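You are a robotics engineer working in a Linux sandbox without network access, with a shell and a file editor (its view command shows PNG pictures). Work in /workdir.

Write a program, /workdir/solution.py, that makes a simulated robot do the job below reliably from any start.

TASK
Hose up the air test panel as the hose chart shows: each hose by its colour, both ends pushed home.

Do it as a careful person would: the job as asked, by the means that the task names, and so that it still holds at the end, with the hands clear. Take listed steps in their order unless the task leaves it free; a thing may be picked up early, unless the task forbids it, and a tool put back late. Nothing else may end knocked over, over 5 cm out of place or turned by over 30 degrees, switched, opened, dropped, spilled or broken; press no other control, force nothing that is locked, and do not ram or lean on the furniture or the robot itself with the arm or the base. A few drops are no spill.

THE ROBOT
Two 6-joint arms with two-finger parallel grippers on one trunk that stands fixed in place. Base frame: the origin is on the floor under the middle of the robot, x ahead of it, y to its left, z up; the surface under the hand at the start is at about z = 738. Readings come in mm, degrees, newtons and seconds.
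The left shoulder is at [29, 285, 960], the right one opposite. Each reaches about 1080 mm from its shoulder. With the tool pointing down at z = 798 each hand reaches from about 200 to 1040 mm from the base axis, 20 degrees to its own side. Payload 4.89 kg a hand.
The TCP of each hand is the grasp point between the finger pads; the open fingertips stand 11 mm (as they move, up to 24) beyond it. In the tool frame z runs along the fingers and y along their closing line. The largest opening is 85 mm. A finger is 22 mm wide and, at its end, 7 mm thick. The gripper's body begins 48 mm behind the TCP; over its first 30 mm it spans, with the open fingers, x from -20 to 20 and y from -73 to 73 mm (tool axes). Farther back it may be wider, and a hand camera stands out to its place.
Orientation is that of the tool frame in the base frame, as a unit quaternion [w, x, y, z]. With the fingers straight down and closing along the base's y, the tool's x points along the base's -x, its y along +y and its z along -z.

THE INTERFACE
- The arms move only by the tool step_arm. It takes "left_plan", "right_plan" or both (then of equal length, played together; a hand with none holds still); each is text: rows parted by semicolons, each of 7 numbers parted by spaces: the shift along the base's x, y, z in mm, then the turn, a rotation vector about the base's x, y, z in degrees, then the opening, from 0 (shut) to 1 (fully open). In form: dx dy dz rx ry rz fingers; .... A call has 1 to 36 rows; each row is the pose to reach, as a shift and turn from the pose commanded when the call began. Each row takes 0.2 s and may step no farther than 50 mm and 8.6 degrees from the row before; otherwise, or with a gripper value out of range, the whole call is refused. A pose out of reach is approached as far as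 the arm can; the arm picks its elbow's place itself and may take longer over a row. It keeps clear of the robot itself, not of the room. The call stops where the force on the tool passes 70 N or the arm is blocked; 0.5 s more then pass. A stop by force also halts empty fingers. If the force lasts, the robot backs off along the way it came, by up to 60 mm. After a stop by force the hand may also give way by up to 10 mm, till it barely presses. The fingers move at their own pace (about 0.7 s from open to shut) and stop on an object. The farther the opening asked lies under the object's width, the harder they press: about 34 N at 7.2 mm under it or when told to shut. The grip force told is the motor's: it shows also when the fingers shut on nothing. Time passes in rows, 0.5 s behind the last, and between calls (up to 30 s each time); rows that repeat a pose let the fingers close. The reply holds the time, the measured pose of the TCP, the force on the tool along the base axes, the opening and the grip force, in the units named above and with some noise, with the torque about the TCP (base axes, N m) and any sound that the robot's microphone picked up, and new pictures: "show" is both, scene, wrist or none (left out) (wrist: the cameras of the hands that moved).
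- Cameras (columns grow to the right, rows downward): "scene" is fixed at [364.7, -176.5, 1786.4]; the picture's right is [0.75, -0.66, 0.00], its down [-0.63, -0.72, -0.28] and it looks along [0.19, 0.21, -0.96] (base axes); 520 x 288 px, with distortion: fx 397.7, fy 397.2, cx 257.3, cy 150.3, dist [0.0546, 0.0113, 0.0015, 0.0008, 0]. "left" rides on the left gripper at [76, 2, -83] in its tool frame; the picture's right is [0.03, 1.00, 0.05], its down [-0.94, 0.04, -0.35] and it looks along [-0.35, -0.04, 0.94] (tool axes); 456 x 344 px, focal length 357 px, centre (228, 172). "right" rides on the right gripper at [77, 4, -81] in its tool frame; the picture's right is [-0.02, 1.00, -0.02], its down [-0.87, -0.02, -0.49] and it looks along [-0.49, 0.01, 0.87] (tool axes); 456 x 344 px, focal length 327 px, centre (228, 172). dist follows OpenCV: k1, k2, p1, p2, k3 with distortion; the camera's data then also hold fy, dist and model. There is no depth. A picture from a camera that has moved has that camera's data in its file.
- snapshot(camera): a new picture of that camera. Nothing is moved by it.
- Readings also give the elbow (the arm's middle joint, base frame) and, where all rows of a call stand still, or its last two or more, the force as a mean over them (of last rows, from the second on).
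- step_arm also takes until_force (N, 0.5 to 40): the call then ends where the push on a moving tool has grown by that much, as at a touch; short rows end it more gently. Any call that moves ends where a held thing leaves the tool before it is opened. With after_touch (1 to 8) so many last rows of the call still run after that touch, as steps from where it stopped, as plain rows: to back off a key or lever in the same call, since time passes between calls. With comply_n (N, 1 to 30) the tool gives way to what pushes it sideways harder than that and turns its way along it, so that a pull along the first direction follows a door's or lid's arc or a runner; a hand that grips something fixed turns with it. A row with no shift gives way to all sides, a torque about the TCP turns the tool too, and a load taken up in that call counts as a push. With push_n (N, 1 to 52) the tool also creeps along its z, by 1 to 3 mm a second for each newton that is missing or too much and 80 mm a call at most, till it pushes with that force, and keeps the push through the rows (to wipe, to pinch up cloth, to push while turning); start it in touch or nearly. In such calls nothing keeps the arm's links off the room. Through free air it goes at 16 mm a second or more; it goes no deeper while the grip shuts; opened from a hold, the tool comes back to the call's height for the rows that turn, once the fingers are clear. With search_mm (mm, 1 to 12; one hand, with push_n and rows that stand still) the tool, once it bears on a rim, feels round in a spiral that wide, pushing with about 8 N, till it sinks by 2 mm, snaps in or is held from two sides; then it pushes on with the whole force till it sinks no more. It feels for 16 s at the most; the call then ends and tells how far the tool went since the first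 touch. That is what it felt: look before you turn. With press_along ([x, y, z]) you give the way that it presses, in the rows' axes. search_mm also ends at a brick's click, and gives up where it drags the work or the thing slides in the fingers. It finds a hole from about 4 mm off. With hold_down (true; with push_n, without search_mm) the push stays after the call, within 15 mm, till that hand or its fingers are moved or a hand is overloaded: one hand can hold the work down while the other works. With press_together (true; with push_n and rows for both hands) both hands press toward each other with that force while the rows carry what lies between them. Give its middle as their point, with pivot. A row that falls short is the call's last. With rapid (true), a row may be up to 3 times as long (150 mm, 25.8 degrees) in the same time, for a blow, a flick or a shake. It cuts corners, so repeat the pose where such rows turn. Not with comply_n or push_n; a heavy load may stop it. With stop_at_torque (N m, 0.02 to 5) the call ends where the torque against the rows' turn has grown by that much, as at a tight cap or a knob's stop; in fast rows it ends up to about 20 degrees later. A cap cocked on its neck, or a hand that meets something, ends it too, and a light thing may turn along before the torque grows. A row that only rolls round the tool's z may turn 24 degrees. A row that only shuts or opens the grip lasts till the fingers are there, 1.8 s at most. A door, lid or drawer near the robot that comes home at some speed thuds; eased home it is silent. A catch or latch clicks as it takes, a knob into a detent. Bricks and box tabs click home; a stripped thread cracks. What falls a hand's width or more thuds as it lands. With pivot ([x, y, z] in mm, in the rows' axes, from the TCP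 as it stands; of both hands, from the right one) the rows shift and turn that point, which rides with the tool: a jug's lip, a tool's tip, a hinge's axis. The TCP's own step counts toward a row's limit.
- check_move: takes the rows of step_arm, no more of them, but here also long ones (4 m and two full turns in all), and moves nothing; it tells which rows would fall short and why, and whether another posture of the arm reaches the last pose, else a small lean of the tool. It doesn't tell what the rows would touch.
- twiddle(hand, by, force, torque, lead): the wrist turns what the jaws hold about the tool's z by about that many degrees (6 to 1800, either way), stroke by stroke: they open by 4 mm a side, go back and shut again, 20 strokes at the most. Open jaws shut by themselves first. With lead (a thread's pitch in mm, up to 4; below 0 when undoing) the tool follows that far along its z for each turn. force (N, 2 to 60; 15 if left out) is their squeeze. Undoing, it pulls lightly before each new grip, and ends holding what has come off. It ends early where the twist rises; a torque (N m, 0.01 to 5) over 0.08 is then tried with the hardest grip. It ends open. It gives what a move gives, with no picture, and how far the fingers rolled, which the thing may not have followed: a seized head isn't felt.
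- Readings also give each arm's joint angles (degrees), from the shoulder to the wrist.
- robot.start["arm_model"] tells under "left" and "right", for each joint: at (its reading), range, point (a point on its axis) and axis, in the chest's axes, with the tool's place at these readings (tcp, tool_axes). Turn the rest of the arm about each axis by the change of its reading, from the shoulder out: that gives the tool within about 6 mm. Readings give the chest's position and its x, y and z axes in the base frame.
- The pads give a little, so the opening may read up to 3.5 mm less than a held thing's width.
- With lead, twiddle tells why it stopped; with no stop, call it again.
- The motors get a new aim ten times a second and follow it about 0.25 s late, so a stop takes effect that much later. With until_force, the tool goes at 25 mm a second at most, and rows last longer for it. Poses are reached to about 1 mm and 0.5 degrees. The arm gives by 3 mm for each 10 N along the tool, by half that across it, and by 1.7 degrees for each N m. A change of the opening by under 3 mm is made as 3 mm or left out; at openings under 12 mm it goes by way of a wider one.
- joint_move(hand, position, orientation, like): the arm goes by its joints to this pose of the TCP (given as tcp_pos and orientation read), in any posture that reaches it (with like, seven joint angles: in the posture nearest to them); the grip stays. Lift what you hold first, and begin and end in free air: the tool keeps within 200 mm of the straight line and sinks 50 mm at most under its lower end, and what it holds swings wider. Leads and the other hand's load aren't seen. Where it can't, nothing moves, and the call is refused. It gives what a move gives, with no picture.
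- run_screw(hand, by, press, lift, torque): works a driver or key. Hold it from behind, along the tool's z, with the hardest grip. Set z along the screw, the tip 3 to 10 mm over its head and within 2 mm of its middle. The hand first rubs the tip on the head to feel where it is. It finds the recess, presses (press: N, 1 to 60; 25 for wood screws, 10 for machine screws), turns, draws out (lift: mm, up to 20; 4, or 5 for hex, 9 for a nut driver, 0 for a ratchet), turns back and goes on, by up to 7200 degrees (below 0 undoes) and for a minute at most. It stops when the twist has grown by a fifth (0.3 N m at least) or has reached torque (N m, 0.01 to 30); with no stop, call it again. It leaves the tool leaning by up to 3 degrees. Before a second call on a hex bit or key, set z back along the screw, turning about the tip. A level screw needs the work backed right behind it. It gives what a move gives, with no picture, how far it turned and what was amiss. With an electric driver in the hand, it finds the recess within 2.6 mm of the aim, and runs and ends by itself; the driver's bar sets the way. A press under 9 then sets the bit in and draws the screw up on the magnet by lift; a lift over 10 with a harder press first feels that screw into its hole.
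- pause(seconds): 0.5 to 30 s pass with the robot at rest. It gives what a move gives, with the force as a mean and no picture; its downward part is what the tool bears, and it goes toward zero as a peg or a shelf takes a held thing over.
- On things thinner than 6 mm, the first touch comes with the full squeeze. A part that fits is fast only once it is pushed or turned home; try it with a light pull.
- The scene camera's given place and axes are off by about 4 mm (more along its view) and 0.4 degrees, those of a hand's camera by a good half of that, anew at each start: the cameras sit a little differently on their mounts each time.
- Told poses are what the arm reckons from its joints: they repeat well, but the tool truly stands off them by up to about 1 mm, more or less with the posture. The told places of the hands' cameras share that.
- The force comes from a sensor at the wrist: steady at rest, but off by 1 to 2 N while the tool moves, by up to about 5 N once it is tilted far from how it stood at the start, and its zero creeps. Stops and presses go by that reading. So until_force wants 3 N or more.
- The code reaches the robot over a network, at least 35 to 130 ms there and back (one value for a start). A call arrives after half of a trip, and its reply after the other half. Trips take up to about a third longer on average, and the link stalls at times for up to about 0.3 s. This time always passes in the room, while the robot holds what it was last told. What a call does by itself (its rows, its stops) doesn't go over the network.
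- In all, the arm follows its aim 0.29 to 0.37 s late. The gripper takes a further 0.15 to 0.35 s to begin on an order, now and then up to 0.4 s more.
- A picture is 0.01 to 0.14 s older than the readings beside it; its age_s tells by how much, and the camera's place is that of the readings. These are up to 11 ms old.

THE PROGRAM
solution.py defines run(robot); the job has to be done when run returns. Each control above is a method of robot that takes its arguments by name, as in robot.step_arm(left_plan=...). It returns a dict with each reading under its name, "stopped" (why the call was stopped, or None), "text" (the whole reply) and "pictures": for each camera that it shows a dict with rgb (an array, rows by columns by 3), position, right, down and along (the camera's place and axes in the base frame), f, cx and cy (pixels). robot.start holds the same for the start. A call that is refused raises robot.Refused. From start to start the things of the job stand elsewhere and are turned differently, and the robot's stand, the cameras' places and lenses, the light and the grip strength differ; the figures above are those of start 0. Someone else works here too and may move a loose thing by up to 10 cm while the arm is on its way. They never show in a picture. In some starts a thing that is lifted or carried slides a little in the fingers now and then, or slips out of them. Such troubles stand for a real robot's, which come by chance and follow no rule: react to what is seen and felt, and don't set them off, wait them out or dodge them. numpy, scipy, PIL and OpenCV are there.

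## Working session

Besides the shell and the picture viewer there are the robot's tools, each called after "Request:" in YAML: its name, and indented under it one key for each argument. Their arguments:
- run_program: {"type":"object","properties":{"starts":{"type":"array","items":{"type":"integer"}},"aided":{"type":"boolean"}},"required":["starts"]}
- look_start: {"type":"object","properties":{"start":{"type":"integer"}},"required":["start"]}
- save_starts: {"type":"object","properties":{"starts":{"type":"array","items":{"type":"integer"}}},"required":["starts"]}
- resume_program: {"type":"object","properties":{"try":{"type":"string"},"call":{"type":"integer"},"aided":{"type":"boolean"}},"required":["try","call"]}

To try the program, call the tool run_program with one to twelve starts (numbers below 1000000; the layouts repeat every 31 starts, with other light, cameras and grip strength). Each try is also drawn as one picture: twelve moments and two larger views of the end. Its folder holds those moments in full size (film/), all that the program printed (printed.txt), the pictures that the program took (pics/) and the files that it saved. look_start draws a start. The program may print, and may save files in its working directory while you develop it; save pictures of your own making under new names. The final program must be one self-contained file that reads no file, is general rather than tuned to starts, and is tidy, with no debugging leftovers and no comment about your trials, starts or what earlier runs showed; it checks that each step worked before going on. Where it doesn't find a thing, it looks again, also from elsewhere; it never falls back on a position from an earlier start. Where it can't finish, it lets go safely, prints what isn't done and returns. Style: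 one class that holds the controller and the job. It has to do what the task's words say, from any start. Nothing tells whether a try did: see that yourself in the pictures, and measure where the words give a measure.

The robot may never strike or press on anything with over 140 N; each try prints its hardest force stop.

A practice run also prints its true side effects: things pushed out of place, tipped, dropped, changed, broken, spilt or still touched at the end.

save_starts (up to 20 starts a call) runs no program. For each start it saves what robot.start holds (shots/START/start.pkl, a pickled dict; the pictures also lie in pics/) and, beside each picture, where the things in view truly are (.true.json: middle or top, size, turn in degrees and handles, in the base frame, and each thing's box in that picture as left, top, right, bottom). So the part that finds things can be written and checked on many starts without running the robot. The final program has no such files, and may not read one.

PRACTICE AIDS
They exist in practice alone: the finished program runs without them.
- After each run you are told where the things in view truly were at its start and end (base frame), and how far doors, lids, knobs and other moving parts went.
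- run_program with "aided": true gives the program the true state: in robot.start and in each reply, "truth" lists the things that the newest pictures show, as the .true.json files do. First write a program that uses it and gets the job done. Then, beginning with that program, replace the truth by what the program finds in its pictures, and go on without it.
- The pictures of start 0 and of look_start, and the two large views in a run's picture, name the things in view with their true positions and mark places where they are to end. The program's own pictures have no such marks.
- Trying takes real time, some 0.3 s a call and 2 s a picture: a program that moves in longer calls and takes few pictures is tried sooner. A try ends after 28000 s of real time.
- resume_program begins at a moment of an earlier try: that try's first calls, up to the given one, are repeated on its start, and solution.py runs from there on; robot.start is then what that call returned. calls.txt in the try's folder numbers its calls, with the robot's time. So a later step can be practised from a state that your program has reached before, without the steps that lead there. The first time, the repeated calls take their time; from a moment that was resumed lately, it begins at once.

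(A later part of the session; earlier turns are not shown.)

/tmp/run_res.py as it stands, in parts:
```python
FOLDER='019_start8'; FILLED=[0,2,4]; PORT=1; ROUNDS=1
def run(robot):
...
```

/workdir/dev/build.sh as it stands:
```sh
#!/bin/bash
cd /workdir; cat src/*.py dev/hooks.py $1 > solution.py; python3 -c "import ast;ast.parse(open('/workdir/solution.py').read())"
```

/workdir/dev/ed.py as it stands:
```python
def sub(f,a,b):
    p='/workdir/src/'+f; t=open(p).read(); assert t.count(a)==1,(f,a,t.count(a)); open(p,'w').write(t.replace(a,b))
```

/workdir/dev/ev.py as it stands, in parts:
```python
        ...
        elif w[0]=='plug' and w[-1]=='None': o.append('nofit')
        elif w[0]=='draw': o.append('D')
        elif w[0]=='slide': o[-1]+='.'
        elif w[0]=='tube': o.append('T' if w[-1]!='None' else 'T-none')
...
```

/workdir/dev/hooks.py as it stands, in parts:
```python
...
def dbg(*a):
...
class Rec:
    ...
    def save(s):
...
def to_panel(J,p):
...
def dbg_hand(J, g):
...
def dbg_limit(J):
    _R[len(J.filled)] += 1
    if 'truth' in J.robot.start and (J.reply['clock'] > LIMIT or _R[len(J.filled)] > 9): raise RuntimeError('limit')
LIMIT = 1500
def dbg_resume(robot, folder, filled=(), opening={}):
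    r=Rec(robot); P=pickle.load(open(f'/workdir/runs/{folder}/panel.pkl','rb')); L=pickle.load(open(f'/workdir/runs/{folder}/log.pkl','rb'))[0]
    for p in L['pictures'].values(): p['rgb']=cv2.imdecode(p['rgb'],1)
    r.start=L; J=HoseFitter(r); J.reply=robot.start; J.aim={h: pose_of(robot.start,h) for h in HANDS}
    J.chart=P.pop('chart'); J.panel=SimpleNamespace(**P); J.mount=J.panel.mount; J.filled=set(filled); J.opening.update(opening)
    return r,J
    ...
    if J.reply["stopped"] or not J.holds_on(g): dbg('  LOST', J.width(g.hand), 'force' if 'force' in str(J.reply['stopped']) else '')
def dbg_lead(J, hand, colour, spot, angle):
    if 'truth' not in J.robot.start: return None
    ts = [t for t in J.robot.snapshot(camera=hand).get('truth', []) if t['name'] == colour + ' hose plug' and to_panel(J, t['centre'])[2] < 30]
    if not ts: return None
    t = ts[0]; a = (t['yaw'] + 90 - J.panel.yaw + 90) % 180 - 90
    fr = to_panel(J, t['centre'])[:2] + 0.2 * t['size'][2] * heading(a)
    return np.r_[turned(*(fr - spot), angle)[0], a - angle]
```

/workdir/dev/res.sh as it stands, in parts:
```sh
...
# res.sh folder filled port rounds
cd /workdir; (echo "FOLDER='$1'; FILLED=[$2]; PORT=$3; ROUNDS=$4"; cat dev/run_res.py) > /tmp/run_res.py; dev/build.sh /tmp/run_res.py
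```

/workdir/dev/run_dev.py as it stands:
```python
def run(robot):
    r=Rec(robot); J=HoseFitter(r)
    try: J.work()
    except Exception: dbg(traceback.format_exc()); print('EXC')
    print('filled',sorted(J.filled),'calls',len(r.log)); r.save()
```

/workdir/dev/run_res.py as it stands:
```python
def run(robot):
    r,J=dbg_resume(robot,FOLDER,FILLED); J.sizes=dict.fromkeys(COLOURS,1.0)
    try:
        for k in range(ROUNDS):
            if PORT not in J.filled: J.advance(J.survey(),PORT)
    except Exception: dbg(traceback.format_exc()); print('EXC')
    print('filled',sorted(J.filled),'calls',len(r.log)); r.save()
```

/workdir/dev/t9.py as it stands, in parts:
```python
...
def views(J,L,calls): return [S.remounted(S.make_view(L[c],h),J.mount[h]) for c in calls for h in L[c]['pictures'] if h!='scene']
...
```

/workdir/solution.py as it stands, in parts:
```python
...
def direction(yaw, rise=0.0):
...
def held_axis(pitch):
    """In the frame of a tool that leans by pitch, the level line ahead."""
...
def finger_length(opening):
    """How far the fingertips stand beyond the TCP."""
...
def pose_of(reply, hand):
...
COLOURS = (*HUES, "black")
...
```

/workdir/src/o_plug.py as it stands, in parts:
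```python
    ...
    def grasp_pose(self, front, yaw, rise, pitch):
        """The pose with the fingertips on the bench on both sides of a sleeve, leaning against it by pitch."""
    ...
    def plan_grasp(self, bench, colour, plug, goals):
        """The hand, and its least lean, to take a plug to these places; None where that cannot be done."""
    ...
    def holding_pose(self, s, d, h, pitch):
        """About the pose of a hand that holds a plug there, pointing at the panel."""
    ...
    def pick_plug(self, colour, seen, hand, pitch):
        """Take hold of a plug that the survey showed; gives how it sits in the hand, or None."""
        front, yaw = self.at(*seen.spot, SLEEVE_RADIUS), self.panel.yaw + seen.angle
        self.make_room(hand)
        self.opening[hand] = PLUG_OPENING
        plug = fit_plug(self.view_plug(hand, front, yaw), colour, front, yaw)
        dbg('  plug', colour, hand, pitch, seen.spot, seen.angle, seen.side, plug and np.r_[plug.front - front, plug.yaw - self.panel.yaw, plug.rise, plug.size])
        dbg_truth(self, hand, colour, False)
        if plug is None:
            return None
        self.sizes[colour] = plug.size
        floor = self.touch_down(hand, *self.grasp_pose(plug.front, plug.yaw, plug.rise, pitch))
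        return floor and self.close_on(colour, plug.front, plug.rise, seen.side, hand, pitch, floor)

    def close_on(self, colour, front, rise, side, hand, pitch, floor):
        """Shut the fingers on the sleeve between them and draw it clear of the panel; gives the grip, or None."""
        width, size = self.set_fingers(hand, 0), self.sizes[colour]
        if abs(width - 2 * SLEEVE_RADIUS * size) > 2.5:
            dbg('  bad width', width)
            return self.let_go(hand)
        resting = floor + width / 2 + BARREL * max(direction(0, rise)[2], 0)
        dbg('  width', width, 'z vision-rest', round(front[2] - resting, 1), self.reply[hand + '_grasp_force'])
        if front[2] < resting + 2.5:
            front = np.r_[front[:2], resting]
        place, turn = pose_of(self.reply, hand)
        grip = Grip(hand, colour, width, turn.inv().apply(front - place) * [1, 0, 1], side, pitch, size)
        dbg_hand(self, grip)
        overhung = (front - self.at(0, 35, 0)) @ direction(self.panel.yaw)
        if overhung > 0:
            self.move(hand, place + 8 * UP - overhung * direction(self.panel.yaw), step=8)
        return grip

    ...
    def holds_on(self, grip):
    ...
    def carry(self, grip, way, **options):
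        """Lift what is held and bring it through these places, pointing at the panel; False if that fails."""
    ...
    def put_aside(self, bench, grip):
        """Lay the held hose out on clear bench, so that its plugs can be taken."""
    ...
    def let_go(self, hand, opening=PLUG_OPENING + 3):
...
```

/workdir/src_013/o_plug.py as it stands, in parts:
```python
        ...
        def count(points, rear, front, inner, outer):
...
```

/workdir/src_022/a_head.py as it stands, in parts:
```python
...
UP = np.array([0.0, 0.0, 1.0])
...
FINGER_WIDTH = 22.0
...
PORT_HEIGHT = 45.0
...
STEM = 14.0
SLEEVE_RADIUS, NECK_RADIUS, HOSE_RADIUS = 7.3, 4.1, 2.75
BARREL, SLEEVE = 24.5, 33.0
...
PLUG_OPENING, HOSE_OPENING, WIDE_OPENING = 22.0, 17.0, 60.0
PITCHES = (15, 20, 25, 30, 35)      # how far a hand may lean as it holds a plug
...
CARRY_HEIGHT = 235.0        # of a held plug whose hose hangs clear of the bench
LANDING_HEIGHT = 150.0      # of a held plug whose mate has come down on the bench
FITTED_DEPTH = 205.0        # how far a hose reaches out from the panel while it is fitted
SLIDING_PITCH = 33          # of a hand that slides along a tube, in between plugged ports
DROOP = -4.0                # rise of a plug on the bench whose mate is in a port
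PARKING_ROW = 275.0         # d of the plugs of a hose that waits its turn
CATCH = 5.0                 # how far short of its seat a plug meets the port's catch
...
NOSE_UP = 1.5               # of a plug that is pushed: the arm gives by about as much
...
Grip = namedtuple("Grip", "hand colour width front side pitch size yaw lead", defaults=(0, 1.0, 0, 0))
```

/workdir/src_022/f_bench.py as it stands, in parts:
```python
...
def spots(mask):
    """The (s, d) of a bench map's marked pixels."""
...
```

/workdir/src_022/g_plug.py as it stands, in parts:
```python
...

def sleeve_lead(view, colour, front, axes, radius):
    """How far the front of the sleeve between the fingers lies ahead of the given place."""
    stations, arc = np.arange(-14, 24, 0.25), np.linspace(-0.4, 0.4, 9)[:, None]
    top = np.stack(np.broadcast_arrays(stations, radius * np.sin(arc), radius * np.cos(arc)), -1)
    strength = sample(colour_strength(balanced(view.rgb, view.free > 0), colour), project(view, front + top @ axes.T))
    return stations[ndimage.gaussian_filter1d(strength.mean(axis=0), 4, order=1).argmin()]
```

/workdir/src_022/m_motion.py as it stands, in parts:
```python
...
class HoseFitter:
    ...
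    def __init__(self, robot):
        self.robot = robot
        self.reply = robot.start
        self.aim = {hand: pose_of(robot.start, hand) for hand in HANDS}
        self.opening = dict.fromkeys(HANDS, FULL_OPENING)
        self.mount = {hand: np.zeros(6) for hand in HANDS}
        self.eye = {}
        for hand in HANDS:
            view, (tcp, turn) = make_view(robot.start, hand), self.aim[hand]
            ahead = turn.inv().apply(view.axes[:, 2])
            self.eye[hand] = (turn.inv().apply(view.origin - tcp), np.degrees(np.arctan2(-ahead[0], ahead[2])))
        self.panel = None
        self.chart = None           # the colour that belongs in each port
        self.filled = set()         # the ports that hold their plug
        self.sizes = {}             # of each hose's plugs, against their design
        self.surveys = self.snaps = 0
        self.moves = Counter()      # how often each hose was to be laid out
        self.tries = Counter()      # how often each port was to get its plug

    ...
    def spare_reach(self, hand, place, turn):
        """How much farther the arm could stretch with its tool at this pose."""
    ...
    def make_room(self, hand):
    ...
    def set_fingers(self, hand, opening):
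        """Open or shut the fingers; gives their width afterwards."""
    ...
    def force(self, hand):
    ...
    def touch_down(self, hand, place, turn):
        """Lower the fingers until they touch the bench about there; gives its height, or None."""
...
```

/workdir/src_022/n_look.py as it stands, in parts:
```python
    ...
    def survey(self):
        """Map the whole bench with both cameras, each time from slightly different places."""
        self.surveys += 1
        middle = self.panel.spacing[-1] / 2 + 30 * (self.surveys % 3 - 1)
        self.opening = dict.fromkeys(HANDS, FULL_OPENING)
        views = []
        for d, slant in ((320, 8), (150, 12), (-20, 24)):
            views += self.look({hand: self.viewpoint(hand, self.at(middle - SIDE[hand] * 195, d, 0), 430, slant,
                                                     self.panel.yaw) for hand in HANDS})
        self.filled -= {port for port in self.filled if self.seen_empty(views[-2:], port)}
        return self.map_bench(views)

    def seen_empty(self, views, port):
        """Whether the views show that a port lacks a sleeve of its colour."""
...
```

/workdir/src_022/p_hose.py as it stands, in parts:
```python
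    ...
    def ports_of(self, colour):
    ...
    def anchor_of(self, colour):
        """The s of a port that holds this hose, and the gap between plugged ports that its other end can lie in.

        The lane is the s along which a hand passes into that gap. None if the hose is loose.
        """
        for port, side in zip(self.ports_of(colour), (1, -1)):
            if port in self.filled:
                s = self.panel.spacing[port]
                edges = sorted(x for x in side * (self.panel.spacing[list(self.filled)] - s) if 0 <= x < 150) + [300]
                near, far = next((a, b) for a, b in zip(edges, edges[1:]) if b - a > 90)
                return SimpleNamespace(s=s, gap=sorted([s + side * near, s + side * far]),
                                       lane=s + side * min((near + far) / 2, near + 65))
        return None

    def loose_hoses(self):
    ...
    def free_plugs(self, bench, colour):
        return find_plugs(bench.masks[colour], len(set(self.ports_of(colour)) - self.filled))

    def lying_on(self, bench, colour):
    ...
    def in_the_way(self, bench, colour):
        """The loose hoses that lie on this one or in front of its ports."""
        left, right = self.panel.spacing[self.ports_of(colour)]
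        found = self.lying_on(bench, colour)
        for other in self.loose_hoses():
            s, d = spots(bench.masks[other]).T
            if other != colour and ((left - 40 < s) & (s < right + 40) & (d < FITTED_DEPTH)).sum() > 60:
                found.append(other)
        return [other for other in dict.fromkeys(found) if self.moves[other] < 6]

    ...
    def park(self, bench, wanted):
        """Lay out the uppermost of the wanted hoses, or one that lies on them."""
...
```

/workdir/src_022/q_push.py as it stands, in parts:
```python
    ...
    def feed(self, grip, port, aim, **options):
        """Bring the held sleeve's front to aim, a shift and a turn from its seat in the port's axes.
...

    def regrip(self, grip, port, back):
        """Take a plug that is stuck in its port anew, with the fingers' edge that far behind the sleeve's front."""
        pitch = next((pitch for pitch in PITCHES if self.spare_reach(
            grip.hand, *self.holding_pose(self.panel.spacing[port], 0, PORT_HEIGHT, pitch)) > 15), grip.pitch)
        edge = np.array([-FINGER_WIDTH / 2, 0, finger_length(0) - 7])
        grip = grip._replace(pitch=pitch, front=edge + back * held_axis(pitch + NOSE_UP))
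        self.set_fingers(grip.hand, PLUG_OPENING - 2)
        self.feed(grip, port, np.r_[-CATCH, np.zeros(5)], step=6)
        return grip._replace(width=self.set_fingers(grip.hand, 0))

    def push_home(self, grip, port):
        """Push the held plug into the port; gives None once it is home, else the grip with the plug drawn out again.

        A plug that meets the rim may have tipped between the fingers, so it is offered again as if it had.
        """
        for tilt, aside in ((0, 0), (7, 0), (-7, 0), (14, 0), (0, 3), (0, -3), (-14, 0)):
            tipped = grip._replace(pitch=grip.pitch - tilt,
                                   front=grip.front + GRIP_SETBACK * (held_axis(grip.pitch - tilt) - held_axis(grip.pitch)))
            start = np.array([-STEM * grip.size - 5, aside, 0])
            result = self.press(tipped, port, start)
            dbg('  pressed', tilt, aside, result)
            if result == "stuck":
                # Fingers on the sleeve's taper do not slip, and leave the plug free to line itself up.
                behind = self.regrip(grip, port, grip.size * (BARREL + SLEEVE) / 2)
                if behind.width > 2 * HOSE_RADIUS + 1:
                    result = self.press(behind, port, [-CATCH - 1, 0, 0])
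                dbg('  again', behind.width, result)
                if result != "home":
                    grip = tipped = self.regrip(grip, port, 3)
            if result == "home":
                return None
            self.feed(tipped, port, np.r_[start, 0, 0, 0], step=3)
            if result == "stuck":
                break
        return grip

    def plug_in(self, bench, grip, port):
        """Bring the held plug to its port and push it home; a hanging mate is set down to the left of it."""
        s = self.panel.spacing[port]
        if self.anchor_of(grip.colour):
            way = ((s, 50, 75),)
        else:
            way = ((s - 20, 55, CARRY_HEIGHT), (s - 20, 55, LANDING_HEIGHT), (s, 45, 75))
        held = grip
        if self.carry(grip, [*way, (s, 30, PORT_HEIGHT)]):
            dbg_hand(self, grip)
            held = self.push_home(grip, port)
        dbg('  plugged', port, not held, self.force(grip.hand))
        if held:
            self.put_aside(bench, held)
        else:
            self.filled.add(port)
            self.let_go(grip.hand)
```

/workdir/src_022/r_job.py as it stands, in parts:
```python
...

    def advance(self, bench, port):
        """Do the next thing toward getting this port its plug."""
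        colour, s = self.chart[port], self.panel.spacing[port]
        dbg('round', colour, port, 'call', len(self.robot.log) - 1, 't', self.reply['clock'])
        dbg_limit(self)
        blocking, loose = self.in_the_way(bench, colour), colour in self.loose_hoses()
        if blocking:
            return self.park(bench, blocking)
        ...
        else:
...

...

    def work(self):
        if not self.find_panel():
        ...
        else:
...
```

```bash
cd /workdir; cat dev/ed.py; python3 - <<'E'
import sys; sys.path.insert(0,'dev')
from ed import sub
import re
p='/workdir/src/'
def rep(f,a,b):
    t=open(p+f).read(); assert t.count(a)==1,(f,a,t.count(a)); open(p+f,'w').write(t.replace(a,b))
rep('a_head.py','''SLIDING_PITCH = 33          # of a hand that slides along a tube, in between plugged ports
DROOP = -4.0                # rise of a plug on the bench whose mate is in a port
''','')
t=open(p+'g_plug.py').read(); open(p+'g_plug.py','w').write(t[:t.index('\n\ndef sleeve_lead')])
rep('p_hose.py','near + 65))','near + 100))')
rep('p_hose.py','''        """The s of a port that holds this hose, and the gap between plugged ports that its other end can lie in.

        The lane is the s along which a hand passes into that gap. None if the hose is loose.
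        """''','''        """The port that holds this hose, and the gap between plugged ports in which its other end can be taken.

        The lane is the s at which that end is best laid down. None if the hose is loose.
        """''')
rep('p_hose.py','SimpleNamespace(s=s, gap','SimpleNamespace(port=port, s=s, gap')
t=open(p+'q_push.py').read()
t=t[:t.index('    def plug_in(')]+'''    def plug_in(self, bench, grip, port):
        """Bring the held plug to its port and push it home.

        A hanging mate is set down and then drawn to the left, so that it comes to rest as far to the
        right of the plugged ports as its hose allows.
        """
        s = self.panel.spacing[port]
        way = [(s, 30, 75), (s, 25, PORT_HEIGHT)]
        if not self.anchor_of(grip.colour):
            run_in = RUN_IN[grip.side]
            way = [(s + run_in, 35, CARRY_HEIGHT), (s + run_in, 35, LANDING_HEIGHT), (s + 0.6 * run_in, 30, 100)] + way
        held = grip
        if self.carry(grip, way):
            dbg_hand(self, grip)
            held = self.push_home(grip, port)
        dbg('  plugged', port, not held, self.force(grip.hand))
        if held:
            self.put_aside(bench, held)
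        else:
            self.filled.add(port)
            self.let_go(grip.hand)
            dbg_mate(self, grip.colour)

    def unplug(self, bench, port):
        """Pull a plug out by its sleeve and lay its hose aside."""
        colour, s = self.chart[port], self.panel.spacing[port]
        hand, pitch = self.hand_for([(s, -18, PORT_HEIGHT), (s, 0, 130)])
        grip = self.sleeve_grip(Grip(hand, colour, 0, None, 1 if port == self.ports_of(colour)[0] else -1), pitch, 3)
        self.make_room(hand)
        self.opening[hand] = PLUG_OPENING
        self.feed(grip, port, np.r_[80 * UP, 0, 0, 0])
        self.feed(grip, port, np.zeros(6), step=5, until_force=10)
        if self.reply["stopped"]:
            dbg('  BLOCKED unplug')
            return self.let_go(hand)
        grip = grip._replace(width=self.set_fingers(hand, 0))
        for back in range(4, 44, 4):
            shift, load = self.feed(grip, port, np.r_[-back, np.zeros(5)], step=2, settle=2)
            dbg('    pull', shift, load[:3], self.width(hand), self.reply["text"].partition("heard:")[2][:20])
            if not self.holds_on(grip):
                break
            if shift[0] < -STEM - 4 and load[0] < 8:
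                self.filled.remove(port)
                self.carry(grip, [(s, 30, PORT_HEIGHT), (s, 130, 110)])
                return self.put_aside(bench, grip)
        dbg('  bad pull')
        return self.let_go(hand)
'''
a=t.index('    def regrip('); b=t.index('    def push_home(')
t=t[:a]+'''    def sleeve_grip(self, grip, pitch, back):
        """The grip on a plug in its port, with the fingers' edge that far behind the sleeve's front."""
        edge = np.array([-FINGER_WIDTH / 2, 0, finger_length(0) - 7])
        return grip._replace(pitch=pitch, front=edge + back * held_axis(pitch + NOSE_UP))

    def regrip(self, grip, port, back):
        """Take a plug that is stuck in its port anew."""
        pitch = next((pitch for pitch in PITCHES if self.spare_reach(
            grip.hand, *self.holding_pose(self.panel.spacing[port], 0, PORT_HEIGHT, pitch)) > 15), grip.pitch)
        grip = self.sleeve_grip(grip, pitch, back)
        self.set_fingers(grip.hand, PLUG_OPENING - 2)
        self.feed(grip, port, np.r_[-CATCH, np.zeros(5)], step=6)
        return grip._replace(width=self.set_fingers(grip.hand, 0))

'''+t[b:]
t=t.replace('''        hand, pitch = self.hand_for([(s, -18, PORT_HEIGHT), (s, 0, 130)])
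        grip = self.sleeve_grip(Grip(hand, colour, 0, None, 1 if port == self.ports_of(colour)[0] else -1), pitch, 3)
''','''        grip = self.sleeve_grip(self.filled[port], self.filled[port].pitch, 3)
        hand = grip.hand
''').replace("colour, s = self.chart[port], self.panel.spacing[port]\n        grip =","s = self.panel.spacing[port]\n        grip =").replace("self.filled.add(port)","self.filled[port] = grip").replace("self.filled.remove(port)","del self.filled[port]")
open(p+'q_push.py','w').write(t)
rep('m_motion.py','self.filled = set()         # the ports that hold their plug','self.filled = {}            # the ports that hold their plug, each with the grip that brought it')
rep('m_motion.py','''        self.sizes = {}             # of each hose's plugs, against their design
''','''        self.first_end = dict.fromkeys(COLOURS, 1)
''')
rep('m_motion.py',"how often each port was to get its plug","how often a plug was to be taken to each port")
rep('n_look.py','self.filled -= {port for port in self.filled if self.seen_empty(views[-2:], port)}','self.filled = {port: grip for port, grip in self.filled.items() if not self.seen_empty(views[-2:], port)}')
rep('p_hose.py','len(set(self.ports_of(colour)) - self.filled)','1 if self.anchor_of(colour) else 2')
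rep('a_head.py','PARKING_ROW = 275.0','RUN_IN = {1: 100, -1: 55}   # how far to the right of its port a left or a right end sets its mate down\nPARKING_ROW = 275.0')
t=open(p+'o_plug.py').read()
a=t.index('        self.sizes[colour] = plug.size'); b=t.index('        dbg_hand(self, grip)')
t=t[:a]+'''        floor = self.touch_down(hand, *self.grasp_pose(plug.front, plug.yaw, plug.rise, pitch))
        if floor is None:
            return None
        front, width = plug.front, self.set_fingers(hand, 0)
        if abs(width - 2 * SLEEVE_RADIUS * plug.size) > 2.5:
            dbg('  bad width', width)
            return self.let_go(hand)
        resting = floor + width / 2 + BARREL * max(direction(0, plug.rise)[2], 0)
        dbg('  width', width, 'z vision-rest', round(front[2] - resting, 1), self.reply[hand + '_grasp_force'])
        if front[2] < resting + 2.5:
            front = np.r_[front[:2], resting]
        place, turn = pose_of(self.reply, hand)
        grip = Grip(hand, colour, width, turn.inv().apply(front - place) * [1, 0, 1], seen.side, pitch, plug.size)
'''+t[b:]
open(p+'o_plug.py','w').write(t)
t=open(p+'r_job.py').read()
a=t.index('    def advance('); b=t.index('    def work(')
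t=t[:a]+'''    def advance(self, bench, colour):
        """Do the next thing toward fitting this hose."""
        anchor, side = self.anchor_of(colour), self.first_end[colour]
        port = next(port for port in self.ports_of(colour)[::side] if port not in self.filled)
        dbg('round', colour, port, 'call', len(self.robot.log) - 1, 't', self.reply['clock'])
        dbg_limit(self)
        blocking, s = self.in_the_way(bench, colour), self.panel.spacing[port]
        if blocking:
            return self.park(bench, blocking)
        goals = [(s, -18, PORT_HEIGHT), (s, 30, 75) if anchor else (s + RUN_IN[side], 35, CARRY_HEIGHT)]
        plans = [(plug, *plan) for plug in self.free_plugs(bench, colour) if anchor or plug.side == side
                 for plan in [self.plan_grasp(bench, colour, plug, goals)] if plan]
        self.tries[port] += bool(plans)
        if plans and self.tries[port] % 3:
            grip = self.pick_plug(colour, *plans[0])
            return grip and self.plug_in(bench, grip, port)
        self.hidden[colour] += bool(anchor)
        if not anchor or self.hidden[colour] % 3 != 2:
            return self.park(bench, [colour])
        # The free end keeps springing back under other plugs, so the hose is begun anew from its other end.
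        self.first_end[colour] = 1 if port < anchor.port else -1
        dbg(' unplug', anchor.port)
        return self.unplug(bench, anchor.port)

    def hose_up(self):
        """Fit the hoses from left to right, until a look shows each port with its plug."""
        rounds = Counter()
        while True:
            bench = self.survey()
            colour = next((colour for colour in dict.fromkeys(self.chart)
                           if rounds[colour] < 30 and not set(self.ports_of(colour)) <= set(self.filled)), None)
            if colour is None:
                return
            rounds[colour] += 1
            self.advance(bench, colour)

'''+t[b:]
open(p+'r_job.py','w').write(t)
rep('m_motion.py','''        self.tries = Counter() ''','''        self.hidden = Counter()     # how often the free end of each half-fitted hose could not be taken
        self.tries = Counter() ''')
t=open('dev/hooks.py').read()
t=t.replace("J.filled=set(filled)","J.filled={k: Grip('left' if k<5 else 'right',J.chart[k],14.6,None,1 if k==J.chart.index(J.chart[k]) else -1,20) for k in filled}")
t=t[:t.index('def dbg_lead')]+'''def dbg_mate(J, colour):
    if 'truth' not in J.robot.start or not J.anchor_of(colour): return
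    ts = [t for t in J.robot.snapshot(camera='scene').get('truth', []) if t['name'] == colour + ' hose plug']
    dbg('  mate', *[f"{p[0]:.0f},{p[1]:.0f},{p[2]:.0f},{(t['yaw']-J.panel.yaw+180)%180-90:.0f}" for t in ts for p in [to_panel(J, t['centre']) - [J.anchor_of(colour).s, 0, 0]] if np.hypot(p[0], p[1]) > 20])
'''
t=t.replace("> 9): raise","> 11): raise").replace("LIMIT = 1500","LIMIT = 1700")
open('dev/hooks.py','w').write(t)
t=open('dev/ev.py').read()
t=t.replace("elif w[0]=='draw': o.append('D')","elif w[0]=='unplug': o.append('U')").replace("elif w[0]=='slide': o[-1]+='.'","elif w[0]=='mate': o[-1]+='<'+(w[1].split(',')[0] if w[1:] else '?')+'>'")
open('dev/ev.py','w').write(t)
open('dev/run_res.py','w').write('''def run(robot):
    r,J=dbg_resume(robot,FOLDER,FILLED); c=J.chart[PORT]
    try:
        for k in range(ROUNDS):
            if not set(J.ports_of(c))<=set(J.filled): J.advance(J.survey(),c)
    except Exception: dbg(traceback.format_exc()); print('EXC')
    print('filled',sorted(J.filled),'calls',len(r.log)); r.save()
''')
E
grep -n "filled" src/*.py | cut -c1-150; dev/build.sh dev/run_dev.py; python3 -m pyflakes solution.py 2>/dev/null
```

```text
def sub(f,a,b):
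    p='/workdir/src/'+f; t=open(p).read(); assert t.count(a)==1,(f,a,t.count(a)); open(p,'w').write(t.replace(a,b))
src/m_motion.py:20:        self.filled = {}            # the ports that hold their plug, each with the grip that brought it
src/n_look.py:21:            for s in self.panel.spacing[list(self.filled)]:
src/n_look.py:39:        self.filled = {port: grip for port, grip in self.filled.items() if not self.seen_empty(views[-2:], port)}
src/o_plug.py:9:        for s in self.panel.spacing[list(self.filled)]:
src/p_hose.py:13:            if port in self.filled:
src/p_hose.py:15:                edges = sorted(x for x in side * (self.panel.spacing[list(self.filled)] - s) if 0 <= x < 150) + [300]
src/q_push.py:101:            self.filled[port] = grip
src/q_push.py:108:        grip = self.sleeve_grip(self.filled[port], self.filled[port].pitch, 3)
src/q_push.py:124:                del self.filled[port]
src/r_job.py:7:        port = next(port for port in self.ports_of(colour)[::side] if port not in self.filled)
src/r_job.py:34:                           if rounds[colour] < 30 and not set(self.ports_of(colour)) <= set(self.filled)), None)
```

```bash
cd /workdir; python3 - <<'E'
import sys; sys.path.insert(0,'dev')
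from ed import sub
sub('p_hose.py','''        found = self.lying_on(bench, colour)
        for other in self.loose_hoses():
            s, d = spots(bench.masks[other]).T
            if other != colour and ((left - 40 < s) & (s < right + 40) & (d < FITTED_DEPTH)).sum() > 60:''','''        left, right = left - 40, max(right + 30, left + 200)
        found = self.lying_on(bench, colour)
        for other in self.loose_hoses():
            s, d = spots(bench.masks[other]).T
            if other != colour and ((left < s) & (s < right) & (d < FITTED_DEPTH)).sum() > 60:''')
E
dev/build.sh dev/run_dev.py; nproc
```

```text
2
```

Request:
run_program:
  starts: [5,6,7,8,9,11,2,3]
  aided: true

```text
start 5: the program ran to its end; ended at 1715 s after 766 calls; force stops 2, the hardest at 86 N; side effects: none; picture: runs/025_start5/film.png
truly, at the start (base frame, mm): green air hose middle [676.0, 188.0, 758.0]; green hose plug middle [720.0, 277.0, 752.0], turned 170.0 degrees; green hose plug middle [681.0, 286.0, 753.0], turned 160.0 degrees; blue air hose middle [599.0, 185.0, 755.0]; blue hose plug middle [698.0, 183.0, 753.0], turned -109.0 degrees; blue hose plug middle [687.0, 140.0, 752.0], turned -99.0 degrees; black air hose middle [625.0, 31.0, 748.0]; black hose plug middle [713.0, 82.0, 752.0], turned -77.0 degrees; black hose plug middle [726.0, 23.0, 752.0], turned -77.0 degrees; yellow air hose middle [559.0, -12.0, 748.0]; yellow hose plug middle [594.0, 96.0, 752.0], turned -36.0 degrees; yellow hose plug middle [673.0, -2.0, 752.0], turned -68.0 degrees; red air hose middle [670.0, -283.0, 748.0]; red hose plug middle [699.0, -185.0, 752.0], turned -33.0 degrees; red hose plug middle [740.0, -213.0, 752.0], turned -27.0 degrees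; black regulator bonnet middle [640.0, -397.0, 785.0], turned -49.0 degrees
truly, at the end (base frame, mm): green air hose middle [443.0, -66.0, 755.0]; green hose plug middle [509.0, -95.0, 752.0], turned 101.0 degrees; green hose plug middle [553.0, -68.0, 754.0], turned 55.0 degrees; blue air hose middle [651.0, 303.0, 783.0]; blue hose plug middle [751.0, 253.0, 789.0], turned 95.0 degrees; blue hose plug middle [740.0, 372.0, 789.0], turned 96.0 degrees; black air hose middle [674.0, -80.0, 766.0]; black hose plug middle [779.0, -41.0, 789.0], turned -84.0 degrees; black hose plug middle [732.0, -47.0, 752.0], turned -40.0 degrees; yellow air hose middle [667.0, 220.0, 783.0]; yellow hose plug middle [745.0, 322.0, 789.0], turned -84.0 degrees; yellow hose plug middle [762.0, 133.0, 789.0], turned -86.0 degrees; red air hose middle [679.0, 96.0, 784.0]; red hose plug middle [757.0, 197.0, 789.0], turned -84.0 degrees; red hose plug middle [774.0, 9.0, 789.0], turned -86.0 degrees; brass spring seat middle [725.0, -346.0, 763.0], turned -91.0 degrees
EXC
filled [0, 1, 2, 3, 4, 6, 7] calls 767

start 6: the program ran to its end; ended at 1234 s after 585 calls; force stops 0; side effects: none; picture: runs/025_start6/film.png
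truly, at the start (base frame, mm): green air hose middle [547.0, 347.0, 755.0]; green hose plug middle [650.0, 357.0, 756.0], turned -103.0 degrees; green hose plug middle [629.0, 283.0, 756.0], turned -110.0 degrees; blue air hose middle [595.0, 267.0, 753.0]; blue hose plug middle [708.0, 254.0, 756.0], turned -117.0 degrees; blue hose plug middle [596.0, 152.0, 756.0], turned 165.0 degrees; black air hose middle [628.0, -12.0, 752.0]; black hose plug middle [649.0, 90.0, 755.0], turned -30.0 degrees; black hose plug middle [727.0, 33.0, 755.0], turned -56.0 degrees; yellow air hose middle [653.0, -66.0, 763.0]; yellow hose plug middle [747.0, -52.0, 756.0], turned -96.0 degrees; yellow hose plug middle [743.0, -73.0, 755.0], turned -76.0 degrees; red air hose middle [547.0, -91.0, 752.0]; red hose plug middle [641.0, -81.0, 755.0], turned -100.0 degrees; red hose plug middle [644.0, -102.0, 755.0], turned -82.0 degrees; black regulator bonnet middle [646.0, -319.0, 786.0], turned -62.0 degrees
truly, at the end (base frame, mm): green air hose middle [681.0, -23.0, 787.0]; green hose plug middle [766.0, 67.0, 793.0], turned -87.0 degrees; green hose plug middle [773.0, -107.0, 793.0], turned -89.0 degrees; blue air hose middle [664.0, 310.0, 785.0]; blue hose plug middle [753.0, 382.0, 793.0], turned -87.0 degrees; blue hose plug middle [758.0, 262.0, 793.0], turned -88.0 degrees; black air hose middle [686.0, -126.0, 789.0]; black hose plug middle [770.0, -33.0, 793.0], turned -87.0 degrees; black hose plug middle [777.0, -212.0, 794.0], turned -88.0 degrees; yellow air hose middle [673.0, 234.0, 791.0]; yellow hose plug middle [755.0, 331.0, 793.0], turned -85.0 degrees; yellow hose plug middle [763.0, 143.0, 793.0], turned -89.0 degrees; red air hose middle [679.0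, 109.0, 789.0]; red hose plug middle [761.0, 207.0, 793.0], turned -87.0 degrees; red hose plug middle [768.0, 18.0, 793.0], turned -88.0 degrees; red adjusting cap middle [607.0, -486.0, 758.0], turned -118.0 degrees
filled [0, 1, 2, 3, 4, 5, 6, 7, 8, 9] calls 586

start 7: the program ran to its end; ended at 882 s after 434 calls; force stops 0; side effects: none; picture: runs/025_start7/film.png
truly, at the start (base frame, mm): green air hose middle [560.0, 215.0, 749.0]; green hose plug middle [610.0, 304.0, 752.0], turned -51.0 degrees; green hose plug middle [653.0, 252.0, 752.0], turned -44.0 degrees; blue air hose middle [496.0, 94.0, 749.0]; blue hose plug middle [591.0, 125.0, 752.0], turned -89.0 degrees; blue hose plug middle [591.0, 65.0, 752.0], turned -89.0 degrees; black air hose middle [613.0, -10.0, 749.0]; black hose plug middle [693.0, 50.0, 752.0], turned -71.0 degrees; black hose plug middle [713.0, -7.0, 752.0], turned -71.0 degrees; yellow air hose middle [611.0, -191.0, 749.0]; yellow hose plug middle [631.0, -90.0, 752.0], turned -28.0 degrees; yellow hose plug middle [701.0, -137.0, 752.0], turned -42.0 degrees; red air hose middle [585.0, -249.0, 752.0]; red hose plug middle [686.0, -197.0, 753.0], turned -82.0 degrees; red hose plug middle [667.0, -329.0, 752.0], turned -116.0 degrees; black regulator bonnet middle [724.0, -460.0, 785.0], turned -83.0 degrees
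truly, at the end (base frame, mm): green air hose middle [668.0, -90.0, 782.0]; green hose plug middle [744.0, 7.0, 790.0], turned -83.0 degrees; green hose plug middle [765.0, -167.0, 790.0], turned -84.0 degrees; blue air hose middle [622.0, 249.0, 780.0]; blue hose plug middle [706.0, 319.0, 790.0], turned -82.0 degrees; blue hose plug middle [721.0, 201.0, 790.0], turned -84.0 degrees; black air hose middle [681.0, -192.0, 785.0]; black hose plug middle [756.0, -93.0, 790.0], turned -83.0 degrees; black hose plug middle [778.0, -271.0, 790.0], turned -83.0 degrees; yellow air hose middle [640.0, 166.0, 782.0]; yellow hose plug middle [712.0, 270.0, 790.0], turned -82.0 degrees; yellow hose plug middle [735.0, 82.0, 790.0], turned -85.0 degrees; red air hose middle [654.0, 42.0, 782.0]; red hose plug middle [727.0, 145.0, 790.0], turned -81.0 degrees; red hose plug middle [750.0, -43.0, 790.0], turned -84.0 degrees; red adjusting cap middle [622.0, -563.0, 756.0], turned -83.0 degrees
filled [0, 1, 2, 3, 4, 5, 6, 7, 8, 9] calls 435

start 8: the program ran to its end; ended at 1359 s after 633 calls; force stops 0; side effects: none; picture: runs/025_start8/film.png
truly, at the start (base frame, mm): green air hose middle [581.0, 379.0, 752.0]; green hose plug middle [663.0, 317.0, 755.0], turned -151.0 degrees; green hose plug middle [613.0, 289.0, 755.0], turned -128.0 degrees; blue air hose middle [569.0, 127.0, 752.0]; blue hose plug middle [650.0, 190.0, 755.0], turned -71.0 degrees; blue hose plug middle [670.0, 128.0, 755.0], turned -71.0 degrees; black air hose middle [535.0, -16.0, 752.0]; black hose plug middle [600.0, 48.0, 755.0], turned -50.0 degrees; black hose plug middle [636.0, 10.0, 755.0], turned -46.0 degrees; yellow air hose middle [547.0,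 -69.0, 756.0]; yellow hose plug middle [657.0, -82.0, 756.0], turned -101.0 degrees; yellow hose plug middle [589.0, -165.0, 755.0], turned -137.0 degrees; red air hose middle [586.0, -279.0, 752.0]; red hose plug middle [647.0, -196.0, 755.0], turned -56.0 degrees; red hose plug middle [684.0, -252.0, 755.0], turned -55.0 degrees; black regulator bonnet middle [605.0, -403.0, 785.0], turned -56.0 degrees
truly, at the end (base frame, mm): green air hose middle [623.0, -98.0, 785.0]; green hose plug middle [710.0, -9.0, 793.0], turned -88.0 degrees; green hose plug middle [712.0, -184.0, 793.0], turned -90.0 degrees; blue air hose middle [612.0, 246.0, 783.0]; blue hose plug middle [705.0, 306.0, 793.0], turned -89.0 degrees; blue hose plug middle [707.0, 186.0, 793.0], turned -89.0 degrees; black air hose middle [626.0, -192.0, 789.0]; black hose plug middle [711.0, -109.0, 793.0], turned -89.0 degrees; black hose plug middle [714.0, -289.0, 793.0], turned -90.0 degrees; yellow air hose middle [621.0, 161.0, 784.0]; yellow hose plug middle [706.0, 256.0, 793.0], turned -88.0 degrees; yellow hose plug middle [709.0, 67.0, 793.0], turned -91.0 degrees; red air hose middle [623.0, 36.0, 784.0]; red hose plug middle [708.0, 131.0, 793.0], turned -88.0 degrees; red hose plug middle [710.0, -58.0, 793.0], turned -91.0 degrees; red adjusting cap middle [515.0, -559.0, 758.0], turned -129.0 degrees
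filled [0, 1, 2, 3, 4, 5, 6, 7, 8, 9] calls 634

start 9: the program ran to its end; ended at 1433 s after 663 calls; force stops 0; side effects: none; picture: runs/025_start9/film.png
truly, at the start (base frame, mm): green air hose middle [626.0, 262.0, 738.0]; green hose plug middle [735.0, 242.0, 741.0], turned -91.0 degrees; green hose plug middle [649.0, 163.0, 741.0], turned -147.0 degrees; blue air hose middle [693.0, 50.0, 738.0]; blue hose plug middle [717.0, 146.0, 741.0], turned -31.0 degrees; blue hose plug middle [750.0, 128.0, 741.0], turned -14.0 degrees; black air hose middle [725.0, 30.0, 748.0]; black hose plug middle [800.0, 111.0, 742.0], turned -55.0 degrees; black hose plug middle [828.0, -5.0, 742.0], turned -91.0 degrees; yellow air hose middle [694.0, -210.0, 741.0]; yellow hose plug middle [718.0, -117.0, 741.0], turned -33.0 degrees; yellow hose plug middle [753.0, -130.0, 741.0], turned -21.0 degrees; red air hose middle [705.0, -234.0, 751.0]; red hose plug middle [788.0, -226.0, 742.0], turned 115.0 degrees; red hose plug middle [801.0, -249.0, 742.0], turned 66.0 degrees; black regulator bonnet middle [724.0, -429.0, 771.0], turned -50.0 degrees
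truly, at the end (base frame, mm): green air hose middle [756.0, -111.0, 775.0]; green hose plug middle [839.0, -20.0, 779.0], turned -86.0 degrees; green hose plug middle [850.0, -194.0, 778.0], turned -87.0 degrees; blue air hose middle [729.0, 232.0, 768.0]; blue hose plug middle [819.0, 294.0, 779.0], turned -86.0 degrees; blue hose plug middle [826.0, 175.0, 778.0], turned -87.0 degrees; black air hose middle [765.0, -215.0, 789.0]; black hose plug middle [845.0, -120.0, 778.0], turned -85.0 degrees; black hose plug middle [857.0, -299.0, 779.0], turned -87.0 degrees; yellow air hose middle [743.0, 144.0, 770.0]; yellow hose plug middle [822.0, 244.0, 779.0], turned -85.0 degrees; yellow hose plug middle [834.0, 55.0, 779.0], turned -88.0 degrees; red air hose middle [751.0, 17.0, 774.0]; red hose plug middle [842.0, -69.0, 778.0], turned 92.0 degrees; red hose plug middle [830.0, 119.0, 778.0], turned 95.0 degrees; thrust bearing middle [700.0, -515.0, 738.0], turned -95.0 degrees
filled [0, 1, 2, 3, 4, 5, 6, 7, 8, 9] calls 664

start 11: the program ran to its end; ended at 1247 s after 525 calls; force stops 0; side effects: none; picture: runs/025_start11/film.png
truly, at the start (base frame, mm): green air hose middle [882.0, 313.0, 739.0]; green hose plug middle [878.0, 215.0, 741.0], turned 162.0 degrees; green hose plug middle [842.0, 227.0, 741.0], turned 173.0 degrees; blue air hose middle [762.0, 159.0, 739.0]; blue hose plug middle [859.0, 135.0, 741.0], turned -122.0 degrees; blue hose plug middle [828.0, 84.0, 741.0], turned -121.0 degrees; black air hose middle [666.0, 12.0, 739.0]; black hose plug middle [760.0, 52.0, 741.0], turned -84.0 degrees; black hose plug middle [763.0, -20.0, 741.0], turned -91.0 degrees; yellow air hose middle [697.0,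 -33.0, 741.0]; yellow hose plug middle [797.0, -13.0, 741.0], turned -110.0 degrees; yellow hose plug middle [782.0, -89.0, 741.0], turned -95.0 degrees; red air hose middle [656.0, -238.0, 739.0]; red hose plug middle [739.0, -289.0, 741.0], turned -140.0 degrees; red hose plug middle [701.0, -328.0, 741.0], turned -137.0 degrees; black regulator bonnet middle [613.0, -379.0, 773.0], turned -108.0 degrees
truly, at the end (base frame, mm): green air hose middle [466.0, -79.0, 739.0]; green hose plug middle [561.0, -34.0, 742.0], turned -83.0 degrees; green hose plug middle [561.0, -128.0, 741.0], turned -100.0 degrees; blue air hose middle [828.0, 201.0, 780.0]; blue hose plug middle [928.0, 267.0, 780.0], turned -100.0 degrees; blue hose plug middle [902.0, 150.0, 780.0], turned -101.0 degrees; black air hose middle [437.0, -217.0, 739.0]; black hose plug middle [532.0, -172.0, 742.0], turned -83.0 degrees; black hose plug middle [532.0, -266.0, 741.0], turned -100.0 degrees; yellow air hose middle [536.0, 230.0, 744.0]; yellow hose plug middle [636.0, 221.0, 743.0], turned -120.0 degrees; yellow hose plug middle [584.0, 271.0, 742.0], turned -30.0 degrees; red air hose middle [656.0, -238.0, 739.0]; red hose plug middle [739.0, -289.0, 741.0], turned -140.0 degrees; red hose plug middle [701.0, -328.0, 741.0], turned -137.0 degrees; black regulator bonnet middle [613.0, -379.0, 773.0], turned -108.0 degrees
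EXC
filled [0, 2] calls 526

start 2: the program ran to its end; ended at 1068 s after 539 calls; force stops 0; side effects: none; picture: runs/025_start2/film.png
truly, at the start (base frame, mm): green air hose middle [664.0, 187.0, 749.0]; green hose plug middle [743.0, 249.0, 752.0], turned -69.0 degrees; green hose plug middle [764.0, 193.0, 752.0], turned -69.0 degrees; blue air hose middle [662.0, 165.0, 755.0]; blue hose plug middle [770.0, 146.0, 752.0], turned -94.0 degrees; blue hose plug middle [718.0, 93.0, 752.0], turned -127.0 degrees; black air hose middle [734.0, 10.0, 752.0]; black hose plug middle [834.0, 7.0, 753.0], turned -110.0 degrees; black hose plug middle [813.0, -50.0, 752.0], turned -109.0 degrees; yellow air hose middle [645.0, -45.0, 749.0]; yellow hose plug middle [741.0, -16.0, 752.0], turned -91.0 degrees; yellow hose plug middle [740.0, -76.0, 752.0], turned -91.0 degrees; red air hose middle [753.0, -186.0, 749.0]; red hose plug middle [851.0, -211.0, 752.0], turned -122.0 degrees; red hose plug middle [819.0, -262.0, 752.0], turned -122.0 degrees
truly, at the end (base frame, mm): green air hose middle [804.0, -121.0, 785.0]; green hose plug middle [885.0, -28.0, 790.0], turned -85.0 degrees; green hose plug middle [898.0, -202.0, 790.0], turned -86.0 degrees; blue air hose middle [773.0, 220.0, 779.0]; blue hose plug middle [861.0, 286.0, 790.0], turned -85.0 degrees; blue hose plug middle [870.0, 167.0, 789.0], turned -86.0 degrees; black air hose middle [812.0, -224.0, 789.0]; black hose plug middle [893.0, -128.0, 790.0], turned -85.0 degrees; black hose plug middle [906.0, -307.0, 790.0], turned -86.0 degrees; yellow air hose middle [787.0, 135.0, 781.0]; yellow hose plug middle [865.0, 236.0, 790.0], turned -85.0 degrees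; yellow hose plug middle [879.0, 47.0, 790.0], turned -86.0 degrees; red air hose middle [796.0, 11.0, 783.0]; red hose plug middle [875.0, 111.0, 790.0], turned -85.0 degrees; red hose plug middle [889.0, -77.0, 789.0], turned -87.0 degrees; black regulator bonnet middle [720.0, -453.0, 783.0], turned -44.0 degrees
filled [0, 1, 2, 3, 4, 5, 6, 7, 8, 9] calls 540

start 3: the program ran to its end; ended at 907 s after 429 calls; force stops 0; side effects: none; picture: runs/025_start3/film.png
truly, at the start (base frame, mm): green air hose middle [636.0, 275.0, 744.0]; green hose plug middle [733.0, 275.0, 747.0], turned -105.0 degrees; green hose plug middle [733.0, 250.0, 747.0], turned -90.0 degrees; blue air hose middle [625.0, 59.0, 744.0]; blue hose plug middle [672.0, 161.0, 747.0], turned -41.0 degrees; blue hose plug middle [733.0, 74.0, 747.0], turned -63.0 degrees; black air hose middle [686.0, -23.0, 744.0]; black hose plug middle [777.0, 25.0, 747.0], turned -79.0 degrees; black hose plug middle [789.0, -34.0, 747.0], turned -79.0 degrees; yellow air hose middle [684.0, -148.0, 746.0]; yellow hose plug middle [764.0, -83.0, 747.0], turned -68.0 degrees; yellow hose plug middle [787.0, -138.0, 747.0], turned -67.0 degrees; red air hose middle [680.0, -204.0, 746.0]; red hose plug middle [782.0, -195.0, 748.0], turned -98.0 degrees; red hose plug middle [768.0, -257.0, 747.0], turned -104.0 degrees; black regulator bonnet middle [785.0, -395.0, 777.0], turned -50.0 degrees
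truly, at the end (base frame, mm): green air hose middle [773.0, -104.0, 776.0]; green hose plug middle [845.0, -1.0, 784.0], turned -78.0 degrees; green hose plug middle [879.0, -172.0, 784.0], turned -80.0 degrees; blue air hose middle [703.0, 232.0, 772.0]; blue hose plug middle [785.0, 308.0, 784.0], turned -79.0 degrees; blue hose plug middle [808.0, 191.0, 784.0], turned -79.0 degrees; black air hose middle [793.0, -205.0, 779.0]; black hose plug middle [864.0, -99.0, 784.0], turned -78.0 degrees; black hose plug middle [899.0, -276.0, 784.0], turned -79.0 degrees; yellow air hose middle [726.0, 149.0, 776.0]; yellow hose plug middle [794.0, 259.0, 784.0], turned -77.0 degrees; yellow hose plug middle [831.0, 73.0, 784.0], turned -80.0 degrees; red air hose middle [751.0, 28.0, 774.0]; red hose plug middle [818.0, 136.0, 784.0], turned -78.0 degrees; red hose plug middle [855.0, -50.0, 784.0], turned -80.0 degrees
filled [0, 1, 2, 3, 4, 5, 6, 7, 8, 9] calls 430
```

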